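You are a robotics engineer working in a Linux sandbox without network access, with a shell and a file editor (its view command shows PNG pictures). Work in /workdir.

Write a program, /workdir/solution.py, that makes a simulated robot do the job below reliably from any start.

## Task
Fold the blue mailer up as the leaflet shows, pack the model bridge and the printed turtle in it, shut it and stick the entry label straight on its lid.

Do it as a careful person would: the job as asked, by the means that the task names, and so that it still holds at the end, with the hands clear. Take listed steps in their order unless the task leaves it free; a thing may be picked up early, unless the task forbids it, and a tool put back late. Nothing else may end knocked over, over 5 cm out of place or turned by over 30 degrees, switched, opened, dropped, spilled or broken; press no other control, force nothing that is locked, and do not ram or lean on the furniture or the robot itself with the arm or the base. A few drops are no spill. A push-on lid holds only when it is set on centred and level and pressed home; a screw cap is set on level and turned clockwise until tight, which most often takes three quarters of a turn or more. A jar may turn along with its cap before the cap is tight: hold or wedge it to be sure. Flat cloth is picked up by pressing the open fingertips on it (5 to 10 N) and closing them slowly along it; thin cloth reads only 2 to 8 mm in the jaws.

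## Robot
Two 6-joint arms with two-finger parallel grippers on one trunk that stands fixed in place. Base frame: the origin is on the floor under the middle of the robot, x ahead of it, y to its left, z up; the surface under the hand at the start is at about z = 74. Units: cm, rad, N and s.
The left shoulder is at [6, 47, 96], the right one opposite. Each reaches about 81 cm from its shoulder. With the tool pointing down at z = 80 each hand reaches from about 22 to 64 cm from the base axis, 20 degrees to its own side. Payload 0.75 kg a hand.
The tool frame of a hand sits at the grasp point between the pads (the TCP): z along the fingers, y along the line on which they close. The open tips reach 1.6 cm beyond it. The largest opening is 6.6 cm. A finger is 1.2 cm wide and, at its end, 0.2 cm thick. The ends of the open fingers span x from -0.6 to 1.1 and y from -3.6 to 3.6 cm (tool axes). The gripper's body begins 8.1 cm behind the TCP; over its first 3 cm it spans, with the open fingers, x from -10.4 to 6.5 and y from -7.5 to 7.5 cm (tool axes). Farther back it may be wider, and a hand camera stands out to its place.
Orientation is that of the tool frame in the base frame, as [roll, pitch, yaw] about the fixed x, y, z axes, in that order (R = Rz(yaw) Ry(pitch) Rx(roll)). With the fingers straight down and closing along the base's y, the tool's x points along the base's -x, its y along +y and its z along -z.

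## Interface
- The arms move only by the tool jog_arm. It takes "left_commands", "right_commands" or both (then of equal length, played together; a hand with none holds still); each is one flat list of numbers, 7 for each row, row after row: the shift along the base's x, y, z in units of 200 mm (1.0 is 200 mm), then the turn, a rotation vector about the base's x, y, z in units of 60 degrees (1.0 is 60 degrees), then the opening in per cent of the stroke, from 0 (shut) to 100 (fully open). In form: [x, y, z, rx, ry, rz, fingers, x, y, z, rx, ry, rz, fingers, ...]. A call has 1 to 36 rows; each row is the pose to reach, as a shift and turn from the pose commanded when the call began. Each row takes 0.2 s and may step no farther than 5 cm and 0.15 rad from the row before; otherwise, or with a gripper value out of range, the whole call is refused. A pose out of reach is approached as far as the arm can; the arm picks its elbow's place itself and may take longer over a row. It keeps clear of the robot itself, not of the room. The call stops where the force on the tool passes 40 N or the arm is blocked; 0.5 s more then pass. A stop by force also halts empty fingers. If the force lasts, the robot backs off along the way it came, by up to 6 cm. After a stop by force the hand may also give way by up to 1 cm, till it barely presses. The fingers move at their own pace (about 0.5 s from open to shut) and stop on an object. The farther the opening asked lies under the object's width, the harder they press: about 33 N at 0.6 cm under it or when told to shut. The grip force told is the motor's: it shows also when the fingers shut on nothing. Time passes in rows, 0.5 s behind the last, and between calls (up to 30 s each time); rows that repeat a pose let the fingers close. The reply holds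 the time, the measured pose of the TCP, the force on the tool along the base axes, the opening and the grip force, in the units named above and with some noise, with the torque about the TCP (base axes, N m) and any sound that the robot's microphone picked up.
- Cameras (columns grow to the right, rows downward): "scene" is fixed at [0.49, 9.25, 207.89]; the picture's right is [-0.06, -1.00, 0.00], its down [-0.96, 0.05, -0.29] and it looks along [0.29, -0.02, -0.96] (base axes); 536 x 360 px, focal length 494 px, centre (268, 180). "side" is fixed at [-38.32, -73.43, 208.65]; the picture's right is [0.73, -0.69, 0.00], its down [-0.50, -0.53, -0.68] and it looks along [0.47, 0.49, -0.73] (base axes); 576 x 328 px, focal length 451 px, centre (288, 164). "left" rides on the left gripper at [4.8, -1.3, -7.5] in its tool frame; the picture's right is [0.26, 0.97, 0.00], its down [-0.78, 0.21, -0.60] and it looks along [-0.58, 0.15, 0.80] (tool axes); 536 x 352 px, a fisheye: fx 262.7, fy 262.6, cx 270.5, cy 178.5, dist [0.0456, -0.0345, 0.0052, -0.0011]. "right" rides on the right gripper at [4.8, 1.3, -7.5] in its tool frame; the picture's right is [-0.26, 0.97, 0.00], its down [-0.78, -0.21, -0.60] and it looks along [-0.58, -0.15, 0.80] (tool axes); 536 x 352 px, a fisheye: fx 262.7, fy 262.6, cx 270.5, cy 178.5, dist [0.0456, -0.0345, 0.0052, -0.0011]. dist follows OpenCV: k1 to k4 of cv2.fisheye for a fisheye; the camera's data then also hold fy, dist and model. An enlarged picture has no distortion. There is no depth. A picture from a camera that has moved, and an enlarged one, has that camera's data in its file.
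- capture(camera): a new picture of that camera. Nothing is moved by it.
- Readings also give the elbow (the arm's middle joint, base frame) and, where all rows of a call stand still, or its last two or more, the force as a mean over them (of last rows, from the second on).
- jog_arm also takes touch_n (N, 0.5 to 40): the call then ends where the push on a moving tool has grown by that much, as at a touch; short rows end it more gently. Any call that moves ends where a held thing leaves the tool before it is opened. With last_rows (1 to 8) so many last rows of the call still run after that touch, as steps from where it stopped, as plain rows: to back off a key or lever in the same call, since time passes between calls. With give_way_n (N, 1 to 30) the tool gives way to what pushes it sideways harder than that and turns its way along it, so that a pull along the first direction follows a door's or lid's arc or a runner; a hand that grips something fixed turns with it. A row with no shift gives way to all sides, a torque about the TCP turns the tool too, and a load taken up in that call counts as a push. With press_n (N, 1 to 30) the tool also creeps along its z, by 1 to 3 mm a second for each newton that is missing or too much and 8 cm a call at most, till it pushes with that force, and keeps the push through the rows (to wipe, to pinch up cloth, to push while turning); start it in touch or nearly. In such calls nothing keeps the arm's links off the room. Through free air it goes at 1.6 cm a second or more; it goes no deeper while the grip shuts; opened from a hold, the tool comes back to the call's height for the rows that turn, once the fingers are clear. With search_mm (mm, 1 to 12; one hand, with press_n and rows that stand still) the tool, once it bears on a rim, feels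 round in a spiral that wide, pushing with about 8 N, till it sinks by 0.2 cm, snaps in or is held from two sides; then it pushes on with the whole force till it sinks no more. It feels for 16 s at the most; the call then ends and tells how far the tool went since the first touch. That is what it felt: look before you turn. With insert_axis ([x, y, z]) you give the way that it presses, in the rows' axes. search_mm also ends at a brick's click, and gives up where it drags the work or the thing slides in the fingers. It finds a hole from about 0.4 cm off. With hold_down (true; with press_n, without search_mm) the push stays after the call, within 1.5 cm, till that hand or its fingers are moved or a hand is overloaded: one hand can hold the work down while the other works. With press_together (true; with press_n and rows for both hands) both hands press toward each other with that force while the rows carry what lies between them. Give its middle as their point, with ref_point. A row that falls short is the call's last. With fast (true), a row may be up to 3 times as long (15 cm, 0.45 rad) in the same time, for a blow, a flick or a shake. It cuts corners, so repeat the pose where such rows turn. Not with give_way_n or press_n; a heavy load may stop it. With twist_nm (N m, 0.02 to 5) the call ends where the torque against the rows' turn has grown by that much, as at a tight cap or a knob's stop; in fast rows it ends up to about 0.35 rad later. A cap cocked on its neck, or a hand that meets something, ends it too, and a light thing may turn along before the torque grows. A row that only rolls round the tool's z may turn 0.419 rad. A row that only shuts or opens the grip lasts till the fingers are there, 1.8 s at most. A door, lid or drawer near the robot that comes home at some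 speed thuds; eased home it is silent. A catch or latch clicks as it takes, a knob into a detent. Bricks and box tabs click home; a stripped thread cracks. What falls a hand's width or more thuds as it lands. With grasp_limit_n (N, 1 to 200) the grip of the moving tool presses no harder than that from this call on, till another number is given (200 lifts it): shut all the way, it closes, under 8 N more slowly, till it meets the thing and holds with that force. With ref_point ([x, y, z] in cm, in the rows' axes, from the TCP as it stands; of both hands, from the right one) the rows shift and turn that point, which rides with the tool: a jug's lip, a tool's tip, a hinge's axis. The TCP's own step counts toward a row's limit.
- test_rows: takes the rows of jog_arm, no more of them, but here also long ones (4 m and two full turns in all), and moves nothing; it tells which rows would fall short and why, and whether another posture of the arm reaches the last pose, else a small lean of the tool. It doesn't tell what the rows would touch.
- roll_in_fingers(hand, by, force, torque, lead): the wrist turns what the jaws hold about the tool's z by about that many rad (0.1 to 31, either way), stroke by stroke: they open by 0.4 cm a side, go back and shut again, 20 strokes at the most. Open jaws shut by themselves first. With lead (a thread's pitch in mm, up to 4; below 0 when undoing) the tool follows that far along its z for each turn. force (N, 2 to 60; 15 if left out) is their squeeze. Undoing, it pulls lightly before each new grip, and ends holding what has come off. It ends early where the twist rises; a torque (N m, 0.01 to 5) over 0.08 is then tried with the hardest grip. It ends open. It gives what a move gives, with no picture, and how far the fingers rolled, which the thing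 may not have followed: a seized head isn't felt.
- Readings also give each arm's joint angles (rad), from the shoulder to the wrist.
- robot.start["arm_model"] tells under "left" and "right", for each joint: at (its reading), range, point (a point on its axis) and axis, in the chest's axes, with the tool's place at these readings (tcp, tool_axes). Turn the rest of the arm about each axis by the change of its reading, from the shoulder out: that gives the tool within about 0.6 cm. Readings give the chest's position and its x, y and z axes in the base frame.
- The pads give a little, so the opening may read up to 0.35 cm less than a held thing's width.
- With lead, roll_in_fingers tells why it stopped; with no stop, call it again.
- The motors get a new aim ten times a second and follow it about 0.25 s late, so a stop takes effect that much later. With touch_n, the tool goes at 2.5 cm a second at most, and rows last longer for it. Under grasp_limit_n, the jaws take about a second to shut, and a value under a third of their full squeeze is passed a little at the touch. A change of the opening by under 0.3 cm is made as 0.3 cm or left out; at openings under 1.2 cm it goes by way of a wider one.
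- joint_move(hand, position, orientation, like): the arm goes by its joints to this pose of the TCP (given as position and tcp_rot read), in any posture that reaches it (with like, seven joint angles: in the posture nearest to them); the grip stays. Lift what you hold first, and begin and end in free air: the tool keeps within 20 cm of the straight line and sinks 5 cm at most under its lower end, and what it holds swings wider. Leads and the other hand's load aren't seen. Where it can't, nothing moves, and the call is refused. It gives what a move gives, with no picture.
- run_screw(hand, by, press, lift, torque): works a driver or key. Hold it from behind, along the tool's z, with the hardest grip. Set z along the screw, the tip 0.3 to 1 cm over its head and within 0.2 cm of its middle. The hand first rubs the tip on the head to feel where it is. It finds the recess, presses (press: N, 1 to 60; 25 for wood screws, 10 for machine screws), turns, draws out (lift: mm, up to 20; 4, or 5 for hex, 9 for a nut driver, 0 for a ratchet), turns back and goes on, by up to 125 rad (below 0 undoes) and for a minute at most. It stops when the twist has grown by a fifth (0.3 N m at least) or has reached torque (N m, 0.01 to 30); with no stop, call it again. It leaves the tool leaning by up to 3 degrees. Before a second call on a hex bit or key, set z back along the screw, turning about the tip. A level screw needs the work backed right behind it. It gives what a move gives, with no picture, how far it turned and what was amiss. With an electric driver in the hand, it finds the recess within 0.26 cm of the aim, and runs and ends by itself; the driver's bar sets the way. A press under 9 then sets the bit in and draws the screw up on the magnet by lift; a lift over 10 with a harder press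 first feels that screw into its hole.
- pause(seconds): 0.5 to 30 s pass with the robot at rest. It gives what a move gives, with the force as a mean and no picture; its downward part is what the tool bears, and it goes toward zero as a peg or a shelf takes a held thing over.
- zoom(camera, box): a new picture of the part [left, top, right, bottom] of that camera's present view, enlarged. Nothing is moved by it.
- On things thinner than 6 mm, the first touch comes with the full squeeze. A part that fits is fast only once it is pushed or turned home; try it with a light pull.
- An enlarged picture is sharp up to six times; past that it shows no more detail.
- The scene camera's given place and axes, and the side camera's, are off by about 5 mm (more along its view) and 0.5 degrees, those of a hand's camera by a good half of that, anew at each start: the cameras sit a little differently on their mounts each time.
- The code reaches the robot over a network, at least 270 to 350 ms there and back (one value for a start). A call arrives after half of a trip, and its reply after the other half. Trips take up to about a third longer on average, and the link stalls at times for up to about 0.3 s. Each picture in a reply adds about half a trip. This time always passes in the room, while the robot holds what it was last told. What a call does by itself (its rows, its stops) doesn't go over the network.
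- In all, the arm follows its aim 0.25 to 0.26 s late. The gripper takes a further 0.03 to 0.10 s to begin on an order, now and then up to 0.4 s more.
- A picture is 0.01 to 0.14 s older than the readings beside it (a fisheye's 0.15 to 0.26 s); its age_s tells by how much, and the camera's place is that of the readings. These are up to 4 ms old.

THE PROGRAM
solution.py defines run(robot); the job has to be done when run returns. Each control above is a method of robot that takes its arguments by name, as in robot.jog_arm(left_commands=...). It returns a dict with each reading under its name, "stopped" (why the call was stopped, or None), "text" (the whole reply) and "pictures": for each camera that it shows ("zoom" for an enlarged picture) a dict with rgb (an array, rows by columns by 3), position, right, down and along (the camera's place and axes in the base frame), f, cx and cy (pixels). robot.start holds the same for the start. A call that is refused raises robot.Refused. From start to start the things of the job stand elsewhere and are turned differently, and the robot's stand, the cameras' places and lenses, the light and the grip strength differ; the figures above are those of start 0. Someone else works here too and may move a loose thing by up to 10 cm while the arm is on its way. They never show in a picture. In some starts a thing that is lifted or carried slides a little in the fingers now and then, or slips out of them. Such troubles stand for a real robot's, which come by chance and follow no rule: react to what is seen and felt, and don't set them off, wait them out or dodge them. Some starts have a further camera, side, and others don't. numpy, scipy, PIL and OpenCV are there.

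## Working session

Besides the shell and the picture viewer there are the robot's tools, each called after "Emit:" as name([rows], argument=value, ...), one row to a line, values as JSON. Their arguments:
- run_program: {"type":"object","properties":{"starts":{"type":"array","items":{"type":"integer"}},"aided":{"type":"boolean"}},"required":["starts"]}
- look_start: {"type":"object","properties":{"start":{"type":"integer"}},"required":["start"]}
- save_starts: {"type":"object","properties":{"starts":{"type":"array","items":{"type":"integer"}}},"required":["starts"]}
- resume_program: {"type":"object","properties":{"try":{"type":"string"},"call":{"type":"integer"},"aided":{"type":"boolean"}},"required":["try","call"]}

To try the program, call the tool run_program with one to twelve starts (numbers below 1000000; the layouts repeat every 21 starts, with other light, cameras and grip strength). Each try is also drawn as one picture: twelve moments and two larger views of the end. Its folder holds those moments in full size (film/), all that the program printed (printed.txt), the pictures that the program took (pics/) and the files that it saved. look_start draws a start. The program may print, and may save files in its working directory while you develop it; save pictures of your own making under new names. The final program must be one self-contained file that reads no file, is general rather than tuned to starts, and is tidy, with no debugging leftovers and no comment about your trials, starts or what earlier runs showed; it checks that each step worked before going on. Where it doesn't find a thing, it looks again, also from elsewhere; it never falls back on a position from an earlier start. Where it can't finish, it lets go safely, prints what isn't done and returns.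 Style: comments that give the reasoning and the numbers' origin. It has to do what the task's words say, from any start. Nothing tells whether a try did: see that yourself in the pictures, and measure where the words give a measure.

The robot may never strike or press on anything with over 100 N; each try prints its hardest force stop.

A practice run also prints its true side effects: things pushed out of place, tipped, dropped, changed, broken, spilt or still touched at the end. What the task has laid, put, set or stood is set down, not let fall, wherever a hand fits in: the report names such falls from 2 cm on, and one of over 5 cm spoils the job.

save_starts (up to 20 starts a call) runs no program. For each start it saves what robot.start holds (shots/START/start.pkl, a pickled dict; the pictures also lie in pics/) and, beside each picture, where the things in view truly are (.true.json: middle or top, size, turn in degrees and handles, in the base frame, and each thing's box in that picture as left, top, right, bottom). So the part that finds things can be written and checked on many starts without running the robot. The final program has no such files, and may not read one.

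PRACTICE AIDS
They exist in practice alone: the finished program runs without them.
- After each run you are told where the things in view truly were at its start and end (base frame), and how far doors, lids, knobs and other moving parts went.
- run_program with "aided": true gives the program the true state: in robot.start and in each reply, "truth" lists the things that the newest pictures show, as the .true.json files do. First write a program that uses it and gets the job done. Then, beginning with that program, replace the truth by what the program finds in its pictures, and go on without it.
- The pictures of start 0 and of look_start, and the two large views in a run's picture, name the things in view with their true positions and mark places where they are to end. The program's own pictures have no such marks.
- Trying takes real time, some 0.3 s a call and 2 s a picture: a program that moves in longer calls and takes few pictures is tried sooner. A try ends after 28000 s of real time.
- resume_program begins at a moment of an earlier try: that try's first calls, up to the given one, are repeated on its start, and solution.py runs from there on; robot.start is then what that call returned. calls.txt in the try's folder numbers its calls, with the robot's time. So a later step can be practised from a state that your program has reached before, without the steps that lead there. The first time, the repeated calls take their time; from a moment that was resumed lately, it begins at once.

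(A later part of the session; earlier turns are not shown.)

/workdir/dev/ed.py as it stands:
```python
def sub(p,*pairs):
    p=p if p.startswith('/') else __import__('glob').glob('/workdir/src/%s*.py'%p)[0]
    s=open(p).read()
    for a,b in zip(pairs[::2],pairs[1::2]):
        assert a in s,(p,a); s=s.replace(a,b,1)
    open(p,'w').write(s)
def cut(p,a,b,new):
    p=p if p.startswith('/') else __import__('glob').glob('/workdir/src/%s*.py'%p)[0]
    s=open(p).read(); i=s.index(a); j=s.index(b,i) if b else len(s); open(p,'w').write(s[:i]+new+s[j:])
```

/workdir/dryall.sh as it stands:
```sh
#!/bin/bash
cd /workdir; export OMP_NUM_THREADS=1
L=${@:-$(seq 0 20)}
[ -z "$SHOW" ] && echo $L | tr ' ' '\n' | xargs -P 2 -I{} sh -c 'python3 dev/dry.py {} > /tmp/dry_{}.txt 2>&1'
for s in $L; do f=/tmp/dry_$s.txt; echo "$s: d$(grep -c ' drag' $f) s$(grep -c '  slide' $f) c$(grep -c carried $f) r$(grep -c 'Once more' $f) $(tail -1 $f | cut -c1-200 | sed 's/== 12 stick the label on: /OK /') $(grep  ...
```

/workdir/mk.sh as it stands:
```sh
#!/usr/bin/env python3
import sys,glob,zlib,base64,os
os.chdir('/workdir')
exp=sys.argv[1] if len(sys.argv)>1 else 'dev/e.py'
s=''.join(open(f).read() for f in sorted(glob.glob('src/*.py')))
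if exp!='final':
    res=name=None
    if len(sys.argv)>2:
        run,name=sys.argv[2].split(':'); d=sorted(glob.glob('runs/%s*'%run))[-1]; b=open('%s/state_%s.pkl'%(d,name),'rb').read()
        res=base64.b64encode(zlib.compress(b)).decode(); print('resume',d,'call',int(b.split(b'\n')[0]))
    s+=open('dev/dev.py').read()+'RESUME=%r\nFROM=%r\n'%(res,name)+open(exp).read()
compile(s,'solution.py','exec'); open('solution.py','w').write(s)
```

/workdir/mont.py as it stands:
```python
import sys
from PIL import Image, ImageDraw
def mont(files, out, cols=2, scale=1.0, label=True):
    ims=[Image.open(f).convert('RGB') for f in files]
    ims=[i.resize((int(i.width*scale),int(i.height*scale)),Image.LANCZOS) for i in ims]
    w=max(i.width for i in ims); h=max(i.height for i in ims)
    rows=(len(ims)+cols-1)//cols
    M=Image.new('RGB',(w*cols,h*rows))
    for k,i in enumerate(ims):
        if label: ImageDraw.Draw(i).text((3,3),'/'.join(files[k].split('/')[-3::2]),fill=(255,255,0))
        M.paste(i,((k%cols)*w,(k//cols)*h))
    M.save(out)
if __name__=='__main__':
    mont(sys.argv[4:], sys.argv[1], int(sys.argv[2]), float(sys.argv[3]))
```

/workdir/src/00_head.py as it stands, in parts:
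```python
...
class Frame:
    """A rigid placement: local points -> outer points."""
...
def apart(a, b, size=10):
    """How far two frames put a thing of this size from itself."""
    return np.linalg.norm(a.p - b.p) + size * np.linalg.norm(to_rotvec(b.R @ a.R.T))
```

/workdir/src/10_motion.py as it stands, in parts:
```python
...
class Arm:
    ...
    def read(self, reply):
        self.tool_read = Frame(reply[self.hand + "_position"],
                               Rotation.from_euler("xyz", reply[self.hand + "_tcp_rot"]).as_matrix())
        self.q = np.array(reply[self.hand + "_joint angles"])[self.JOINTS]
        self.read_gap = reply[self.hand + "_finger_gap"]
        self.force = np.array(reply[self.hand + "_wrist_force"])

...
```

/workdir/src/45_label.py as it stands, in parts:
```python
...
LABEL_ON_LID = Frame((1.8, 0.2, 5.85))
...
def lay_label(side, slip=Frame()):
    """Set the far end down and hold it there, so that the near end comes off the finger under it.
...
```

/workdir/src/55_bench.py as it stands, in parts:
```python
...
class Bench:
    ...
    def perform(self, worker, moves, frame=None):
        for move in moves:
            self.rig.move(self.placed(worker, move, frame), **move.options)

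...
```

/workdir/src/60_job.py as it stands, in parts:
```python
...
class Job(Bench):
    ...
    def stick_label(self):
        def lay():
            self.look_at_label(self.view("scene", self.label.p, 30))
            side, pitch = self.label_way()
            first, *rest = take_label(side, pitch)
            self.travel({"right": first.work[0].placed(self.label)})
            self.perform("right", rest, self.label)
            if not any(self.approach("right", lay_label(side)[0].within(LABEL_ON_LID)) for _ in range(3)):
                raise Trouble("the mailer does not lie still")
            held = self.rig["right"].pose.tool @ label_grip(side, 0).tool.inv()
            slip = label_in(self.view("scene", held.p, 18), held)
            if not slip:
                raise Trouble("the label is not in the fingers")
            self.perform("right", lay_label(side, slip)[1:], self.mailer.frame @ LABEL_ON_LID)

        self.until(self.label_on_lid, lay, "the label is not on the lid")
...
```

Emit:
run_program(starts=[7,3,6,14], aided=true)

```text
start 7: the program ran to its end; ended at 116 s after 55 calls; force stops 0; side effects: cp label is still touched; picture: runs/076_start7/film.png
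truly, at the start (base frame, cm): blue mailer middle [26.9, 1.6, 74.1], turned -100.0 degrees; model bridge middle [47.2, 17.5, 74.9], turned -147.0 degrees; blue mailer inside top [27.3, 1.6, 74.3], turned -100.0 degrees; printed turtle middle [47.4, 34.8, 74.8], turned 142.0 degrees; entry label middle [31.0, -26.4, 81.5], turned -70.0 degrees; blue mailer right back ear middle [32.2, -10.0, 74.1], turned to 0.0 degrees (shut 90.0, open 0.0); label feeder middle [35.5, -24.7, 77.7], turned -70.0 degrees; blue mailer right lid wing middle [39.7, -10.6, 74.1], turned to 0.0 degrees (shut 90.0, open 0.0); blue mailer right outer wall middle [24.8, -9.9, 74.1], turned to -0.0 degrees (shut 90.0, open 0.0); blue mailer back wall middle [34.3, 0.3, 74.1], turned to -0.0 degrees (shut 90.0, open 0.0); blue mailer right wall top middle [24.2, -13.0, 74.1], turned to -0.0 degrees (shut 90.0, open 0.0); blue mailer lid middle [41.5, -1.0, 74.1], turned to -0.0 degrees (shut 90.0, open 0.0); blue mailer right inner wall middle [23.7, -16.1, 74.1], turned to -0.0 degrees (shut 90.0, open 0.0); blue mailer tuck flap middle [48.3, -2.2, 74.1], turned to -0.0 degrees (shut 90.0, open 0.0); blue mailer right front ear middle [17.8, -7.4, 74.1], turned to -0.0 degrees (shut 90.0, open 0.0); blue mailer left inner wall middle [30.0, 19.3, 74.1], turned to -0.0 degrees (shut 90.0, open 0.0)
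truly, at the end (base frame, cm): blue mailer middle [26.9, 1.6, 74.1], turned -100.0 degrees; model bridge middle [47.2, 17.5, 74.9], turned -147.0 degrees; blue mailer inside top [27.3, 1.6, 74.3], turned -100.0 degrees; printed turtle middle [47.4, 34.8, 74.8], turned 142.0 degrees; entry label middle [44.4, -9.4, 88.7], turned -90.0 degrees; blue mailer right lid wing middle [39.7, -10.6, 74.1], turned to 0.0 degrees (shut 90.0, open 0.0); blue mailer right back ear middle [32.2, -10.0, 74.1], turned to 0.0 degrees (shut 90.0, open 0.0); blue mailer lid middle [41.5, -1.0, 74.1], turned to -0.0 degrees (shut 90.0, open 0.0); blue mailer tuck flap middle [48.3, -2.2, 74.1], turned to -0.0 degrees (shut 90.0, open 0.0); label feeder middle [35.5, -24.7, 77.7], turned -70.0 degrees; blue mailer back wall middle [34.3, 0.3, 74.1], turned to -0.0 degrees (shut 90.0, open 0.0); blue mailer right outer wall middle [24.8, -9.9, 74.1], turned to -0.0 degrees (shut 90.0, open 0.0); blue mailer right wall top middle [24.2, -13.0, 74.1], turned to -0.0 degrees (shut 90.0, open 0.0); blue mailer right inner wall middle [23.7, -16.1, 74.1], turned to -0.0 degrees (shut 90.0, open 0.0); blue mailer left lid wing middle [43.2, 8.6, 74.1], turned to 0.0 degrees (shut 90.0, open 0.0); leaflet middle [68.2, -6.2, 87.3], turned -101.0 degrees
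truly, parts that move: blue mailer right back ear turns from 90 (shut) to 0 (open) degrees: 0 at the start, 0 to 0 on the way, 0 at the end; blue mailer right lid wing turns from 90 (shut) to 0 (open) degrees: 0 at the start, 0 to 0 on the way, 0 at the end; blue mailer right outer wall turns from 90 (shut) to 0 (open) degrees: -0 at the start, -0 to -0 on the way, -0 at the end; blue mailer back wall turns from 90 (shut) to 0 (open) degrees: -0 at the start, -0 to -0 on the way, -0 at the end; blue mailer right wall top turns from 90 (shut) to 0 (open) degrees: -0 at the start, -0 to -0 on the way, -0 at the end; blue mailer lid turns from 90 (shut) to 0 (open) degrees: -0 at the start, -0 to -0 on the way, -0 at the end; blue mailer right inner wall turns from 90 (shut) to 0 (open) degrees: -0 at the start, -0 to -0 on the way, -0 at the end; blue mailer tuck flap turns from 90 (shut) to 0 (open) degrees: -0 at the start, -0 to -0 on the way, -0 at the end

start 3: the program ran to its end; ended at 110 s after 56 calls; force stops 0; side effects: cp label is still touched; picture: runs/076_start3/film.png
truly, at the start (base frame, cm): blue mailer middle [35.5, 7.8, 74.1], turned -142.0 degrees; model bridge middle [29.6, 33.8, 74.9], turned -147.0 degrees; blue mailer inside top [35.7, 7.5, 74.3], turned -142.0 degrees; printed turtle middle [44.0, 40.8, 74.8], turned 110.0 degrees; entry label middle [37.4, -26.1, 81.5], turned -115.0 degrees; blue mailer right back ear middle [31.8, -4.5, 74.1], turned to 0.0 degrees (shut 90.0, open 0.0); blue mailer right lid wing middle [37.0, -9.9, 74.1], turned to 0.0 degrees (shut 90.0, open 0.0); blue mailer back wall middle [40.1, 1.9, 74.1], turned to -0.0 degrees (shut 90.0, open 0.0); blue mailer right outer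 wall middle [26.3, 0.5, 74.1], turned to -0.0 degrees (shut 90.0, open 0.0); blue mailer lid middle [44.7, -3.8, 74.1], turned to -0.0 degrees (shut 90.0, open 0.0); blue mailer right wall top middle [23.8, -1.5, 74.1], turned to -0.0 degrees (shut 90.0, open 0.0); blue mailer left front ear middle [39.1, 20.1, 74.1], turned to -0.0 degrees (shut 90.0, open 0.0); blue mailer right inner wall middle [21.4, -3.4, 74.1], turned to -0.0 degrees (shut 90.0, open 0.0); blue mailer tuck flap middle [49.0, -9.3, 74.1], turned to -0.0 degrees (shut 90.0, open 0.0); blue mailer left inner wall middle [49.5, 19.0, 74.1], turned to -0.0 degrees (shut 90.0, open 0.0); blue mailer right front ear middle [22.7, 7.0, 74.1], turned to -0.0 degrees (shut 90.0, open 0.0)
truly, at the end (base frame, cm): blue mailer middle [35.5, 7.8, 74.1], turned -142.0 degrees; model bridge middle [29.6, 33.8, 74.9], turned -147.0 degrees; blue mailer inside top [35.7, 7.5, 74.3], turned -142.0 degrees; printed turtle middle [44.0, 40.8, 74.8], turned 110.0 degrees; entry label middle [44.0, -10.1, 88.7], turned -59.0 degrees; blue mailer right lid wing middle [37.0, -9.9, 74.1], turned to 0.0 degrees (shut 90.0, open 0.0); blue mailer lid middle [44.7, -3.8, 74.1], turned to -0.0 degrees (shut 90.0, open 0.0); blue mailer tuck flap middle [49.0, -9.3, 74.1], turned to -0.0 degrees (shut 90.0, open 0.0); blue mailer right back ear middle [31.8, -4.5, 74.1], turned to 0.0 degrees (shut 90.0, open 0.0); blue mailer back wall middle [40.1, 1.9, 74.1], turned to -0.0 degrees (shut 90.0, open 0.0); label feeder middle [41.7, -28.2, 77.7], turned -115.0 degrees; blue mailer left lid wing middle [52.3, 2.2, 74.1], turned to 0.0 degrees (shut 90.0, open 0.0); blue mailer right outer wall middle [26.3, 0.5, 74.1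], turned to -0.0 degrees (shut 90.0, open 0.0); blue mailer right wall top middle [23.8, -1.5, 74.1], turned to -0.0 degrees (shut 90.0, open 0.0); blue mailer left back ear middle [48.2, 8.6, 74.1], turned to 0.0 degrees (shut 90.0, open 0.0); blue mailer right inner wall middle [21.4, -3.4, 74.1], turned to -0.0 degrees (shut 90.0, open 0.0)
truly, parts that move: blue mailer right back ear turns from 90 (shut) to 0 (open) degrees: 0 at the start, 0 to 0 on the way, 0 at the end; blue mailer right lid wing turns from 90 (shut) to 0 (open) degrees: 0 at the start, 0 to 0 on the way, 0 at the end; blue mailer back wall turns from 90 (shut) to 0 (open) degrees: -0 at the start, -0 to -0 on the way, -0 at the end; blue mailer right outer wall turns from 90 (shut) to 0 (open) degrees: -0 at the start, -0 to -0 on the way, -0 at the end; blue mailer lid turns from 90 (shut) to 0 (open) degrees: -0 at the start, -0 to -0 on the way, -0 at the end; blue mailer right wall top turns from 90 (shut) to 0 (open) degrees: -0 at the start, -0 to -0 on the way, -0 at the end; blue mailer left front ear turns from 90 (shut) to 0 (open) degrees: -0 at the start, -0 to -0 on the way, -0 at the end; blue mailer right inner wall turns from 90 (shut) to 0 (open) degrees: -0 at the start, -0 to -0 on the way, -0 at the end

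start 6: the program ran to its end; ended at 114 s after 55 calls; force stops 0; side effects: cp label is still touched; picture: runs/076_start6/film.png
truly, at the start (base frame, cm): blue mailer middle [24.8, 0.6, 74.1], turned -90.0 degrees; model bridge middle [27.5, 27.4, 74.9], turned -2.0 degrees; blue mailer inside top [25.2, 0.6, 74.3], turned -90.0 degrees; printed turtle middle [38.5, 21.4, 74.8], turned 166.0 degrees; entry label middle [38.9, -32.6, 81.5], turned -86.0 degrees; blue mailer left inner wall middle [24.7, 18.5, 74.1], turned to -0.0 degrees (shut 90.0, open 0.0); blue mailer left back ear middle [32.1, 11.1, 74.1], turned to 0.0 degrees (shut 90.0, open 0.0); blue mailer left wall top middle [24.7, 15.5, 74.1], turned to -0.0 degrees (shut 90.0, open 0.0); blue mailer left lid wing middle [39.5, 10.4, 74.1], turned to 0.0 degrees (shut 90.0, open 0.0); blue mailer left outer wall middle [24.7, 12.3, 74.1], turned to -0.0 degrees (shut 90.0, open 0.0); blue mailer right back ear middle [32.2, -9.9, 74.1], turned to 0.0 degrees (shut 90.0, open 0.0); blue mailer right outer wall middle [24.8, -11.1, 74.1], turned to -0.0 degrees (shut 90.0, open 0.0); blue mailer back wall middle [32.3, 0.6, 74.1], turned to -0.0 degrees (shut 90.0, open 0.0); blue mailer left front ear middle [17.4, 11.0, 74.1], turned to -0.0 degrees (shut 90.0, open 0.0); blue mailer right wall top middle [24.9, -14.3, 74.1], turned to -0.0 degrees (shut 90.0, open 0.0); blue mailer lid middle [39.6, 0.7, 74.1], turned to -0.0 degrees (shut 90.0, open 0.0)
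truly, at the end (base frame, cm): blue mailer middle [24.8, 0.6, 74.1], turned -90.0 degrees; model bridge middle [27.5, 27.4, 74.9], turned -2.0 degrees; blue mailer inside top [25.2, 0.6, 74.3], turned -90.0 degrees; printed turtle middle [38.5, 21.4, 74.8], turned 166.0 degrees; entry label middle [43.7, -9.5, 88.9], turned -89.0 degrees; blue mailer right lid wing middle [39.7, -9.1, 74.1], turned to 0.0 degrees (shut 90.0, open 0.0); blue mailer right back ear middle [32.2, -9.9, 74.1], turned to 0.0 degrees (shut 90.0, open 0.0); blue mailer lid middle [39.6, 0.7, 74.1], turned to -0.0 degrees (shut 90.0, open 0.0); blue mailer tuck flap middle [46.6, 0.7, 74.1], turned to -0.0 degrees (shut 90.0, open 0.0); blue mailer back wall middle [32.3, 0.6, 74.1], turned to -0.0 degrees (shut 90.0, open 0.0); blue mailer right outer wall middle [24.8, -11.1, 74.1], turned to -0.0 degrees (shut 90.0, open 0.0); blue mailer right wall top middle [24.9, -14.3, 74.1], turned to -0.0 degrees (shut 90.0, open 0.0); blue mailer right inner wall middle [24.9, -17.4, 74.1], turned to -0.0 degrees (shut 90.0, open 0.0); label feeder middle [43.7, -32.2, 77.7], turned -86.0 degrees; blue mailer left lid wing middle [39.5, 10.4, 74.1], turned to 0.0 degrees (shut 90.0, open 0.0); blue mailer left back ear middle [32.1, 11.1, 74.1], turned to 0.0 degrees (shut 90.0, open 0.0)
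truly, parts that move: blue mailer left inner wall turns from 90 (shut) to 0 (open) degrees: -0 at the start, -0 to -0 on the way, -0 at the end; blue mailer left back ear turns from 90 (shut) to 0 (open) degrees: 0 at the start, 0 to 0 on the way, 0 at the end; blue mailer left wall top turns from 90 (shut) to 0 (open) degrees: -0 at the start, -0 to -0 on the way, -0 at the end; blue mailer left lid wing turns from 90 (shut) to 0 (open) degrees: 0 at the start, 0 to 0 on the way, 0 at the end; blue mailer left outer wall turns from 90 (shut) to 0 (open) degrees: -0 at the start, -0 to -0 on the way, -0 at the end; blue mailer right back ear turns from 90 (shut) to 0 (open) degrees: 0 at the start, 0 to 0 on the way, 0 at the end; blue mailer right outer wall turns from 90 (shut) to 0 (open) degrees: -0 at the start, -0 to -0 on the way, -0 at the end; blue mailer back wall turns from 90 (shut) to 0 (open) degrees: -0 at the start, -0 to -0 on the way, -0 at the end

start 14: the program ran to its end; ended at 106 s after 52 calls; force stops 0; side effects: cp label is still touched; picture: runs/076_start14/film.png
truly, at the start (base frame, cm): blue mailer middle [37.8, 12.0, 74.1], turned -172.0 degrees; model bridge middle [35.0, 44.9, 74.9], turned 100.0 degrees; blue mailer inside top [37.9, 11.6, 74.3], turned -172.0 degrees; printed turtle middle [24.5, 37.9, 74.8], turned -34.0 degrees; entry label middle [35.6, -25.5, 81.5], turned -111.0 degrees; blue mailer right back ear middle [28.4, 3.3, 74.1], turned to 0.0 degrees (shut 90.0, open 0.0); blue mailer right outer wall middle [26.2, 10.4, 74.1], turned to -0.0 degrees (shut 90.0, open 0.0); blue mailer right lid wing middle [30.2, -4.0, 74.1], turned to 0.0 degrees (shut 90.0, open 0.0); blue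 mailer right wall top middle [23.1, 10.0, 74.1], turned to -0.0 degrees (shut 90.0, open 0.0); blue mailer back wall middle [38.9, 4.6, 74.1], turned to -0.0 degrees (shut 90.0, open 0.0); blue mailer right inner wall middle [20.0, 9.6, 74.1], turned to -0.0 degrees (shut 90.0, open 0.0); blue mailer lid middle [39.9, -2.7, 74.1], turned to -0.0 degrees (shut 90.0, open 0.0); blue mailer right front ear middle [26.4, 17.9, 74.1], turned to -0.0 degrees (shut 90.0, open 0.0); blue mailer tuck flap middle [40.8, -9.6, 74.1], turned to -0.0 degrees (shut 90.0, open 0.0); blue mailer front wall middle [36.8, 19.4, 74.1], turned to 0.0 degrees (shut 90.0, open 0.0); blue mailer left back ear middle [49.2, 6.2, 74.1], turned to 0.0 degrees (shut 90.0, open 0.0)
truly, at the end (base frame, cm): blue mailer middle [37.8, 12.0, 74.1], turned -172.0 degrees; model bridge middle [35.0, 44.9, 74.9], turned 100.0 degrees; blue mailer inside top [37.9, 11.6, 74.3], turned -172.0 degrees; printed turtle middle [24.5, 37.9, 74.8], turned -34.0 degrees; entry label middle [44.5, -10.2, 88.7], turned -57.0 degrees; blue mailer tuck flap middle [40.8, -9.6, 74.1], turned to -0.0 degrees (shut 90.0, open 0.0); blue mailer lid middle [39.9, -2.7, 74.1], turned to -0.0 degrees (shut 90.0, open 0.0); blue mailer left lid wing middle [49.5, -1.3, 74.1], turned to 0.0 degrees (shut 90.0, open 0.0); blue mailer right lid wing middle [30.2, -4.0, 74.1], turned to 0.0 degrees (shut 90.0, open 0.0); label feeder middle [40.0, -27.3, 77.7], turned -111.0 degrees; blue mailer back wall middle [38.9, 4.6, 74.1], turned to -0.0 degrees (shut 90.0, open 0.0); blue mailer left back ear middle [49.2, 6.2, 74.1], turned to 0.0 degrees (shut 90.0, open 0.0); blue mailer right back ear middle [28.4, 3.3,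 74.1], turned to 0.0 degrees (shut 90.0, open 0.0); blue mailer left outer wall middle [49.4, 13.6, 74.1], turned to -0.0 degrees (shut 90.0, open 0.0); blue mailer right outer wall middle [26.2, 10.4, 74.1], turned to -0.0 degrees (shut 90.0, open 0.0); blue mailer left wall top middle [52.6, 14.0, 74.1], turned to -0.0 degrees (shut 90.0, open 0.0)
truly, parts that move: blue mailer right back ear turns from 90 (shut) to 0 (open) degrees: 0 at the start, 0 to 0 on the way, 0 at the end; blue mailer right outer wall turns from 90 (shut) to 0 (open) degrees: -0 at the start, -0 to -0 on the way, -0 at the end; blue mailer right lid wing turns from 90 (shut) to 0 (open) degrees: 0 at the start, 0 to 0 on the way, 0 at the end; blue mailer right wall top turns from 90 (shut) to 0 (open) degrees: -0 at the start, -0 to -0 on the way, -0 at the end; blue mailer back wall turns from 90 (shut) to 0 (open) degrees: -0 at the start, -0 to -0 on the way, -0 at the end; blue mailer right inner wall turns from 90 (shut) to 0 (open) degrees: -0 at the start, -0 to -0 on the way, -0 at the end; blue mailer lid turns from 90 (shut) to 0 (open) degrees: -0 at the start, -0 to -0 on the way, -0 at the end; blue mailer right front ear turns from 90 (shut) to 0 (open) degrees: -0 at the start, -0 to -0 on the way, -0 at the end
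```

```bash
cd /workdir && cat runs/076_start*/log.txt; python3 mont.py /tmp/a.png 4 0.55 runs/076_start{7,3,6}/v{0,1,2,8}.png
```

```text
== 0: call 42, 82 s sim, 63 real
-45 25
  label_in 52 (0.1 -0.4 3)
[ 44.9 -10.   88.8] -58.42252237129009 {'centre': [44.5, -10.2, 88.7], 'yaw': -57.0, 'tilt': 33}
== 0: call 46, 87 s sim, 65 real
-45 17
  label_in 56 (-0.4 -0.5 1)
[ 44.8 -10.5  88.7] -58.65065581279567 {'centre': [44.0, -10.1, 88.7], 'yaw': -59.0, 'tilt': 34}
== 0: call 44, 83 s sim, 61 real
45 25
  label_in 55 (-0.3 -0.5 2)
[ 44.7 -10.1  88.7] -89.7733238465634 {'centre': [43.7, -9.5, 88.9], 'yaw': -89.0, 'tilt': 33}
== 0: call 44, 83 s sim, 62 real
45 57
  label_in 55 (-0.5 -0.4 -2)
[ 44.9 -10.   88.8] -89.63222178973817 {'centre': [44.4, -9.4, 88.7], 'yaw': -90.0, 'tilt': 34}
```

View /tmp/a.png

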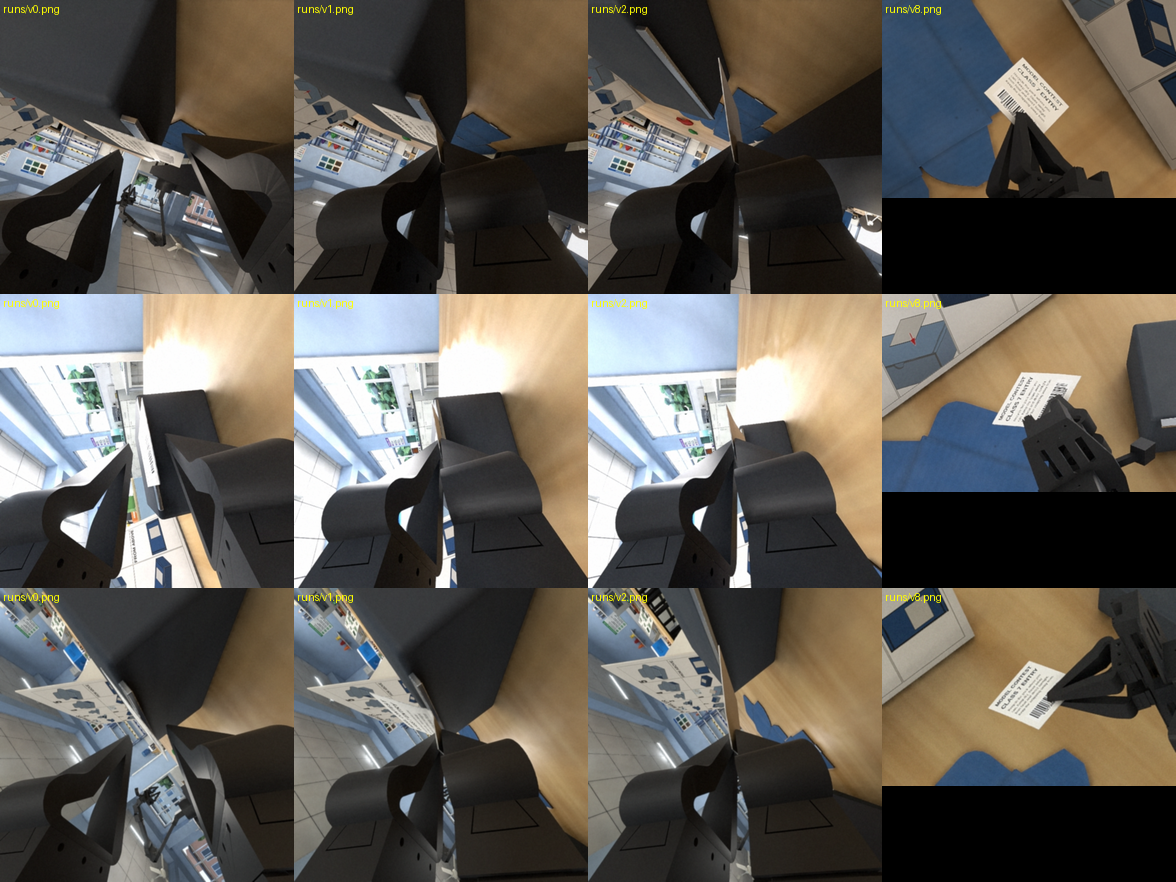

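```bash
cd /workdir; cat > /tmp/e1.py <<'EOF'
exec(open('/workdir/dev/ed.py').read())
sub('60','''            self.perform("right", lay_label(side, slip)[1:], self.mailer.frame @ LABEL_ON_LID)
''','''            slip = slip if apart(slip, Frame()) > 1.3 else Frame()        # less is within the picture's error
            self.perform("right", lay_label(side, slip)[1:], self.mailer.frame @ LABEL_ON_LID)
''')
EOF
python3 /tmp/e1.py; ./dryall.sh 5 7 3 14; ./mk.sh
```

```text
5: d3 s11 c5 r0 == 12: call 548, 1156 s sim, 60 real 
7: d3 s9 c4 r0 == 12: call 507, 1071 s sim, 46 real 
3: d3 s9 c3 r0 == 12: call 484, 997 s sim, 44 real 
14: d3 s8 c2 r0 == 12: call 468, 973 s sim, 46 real 
```

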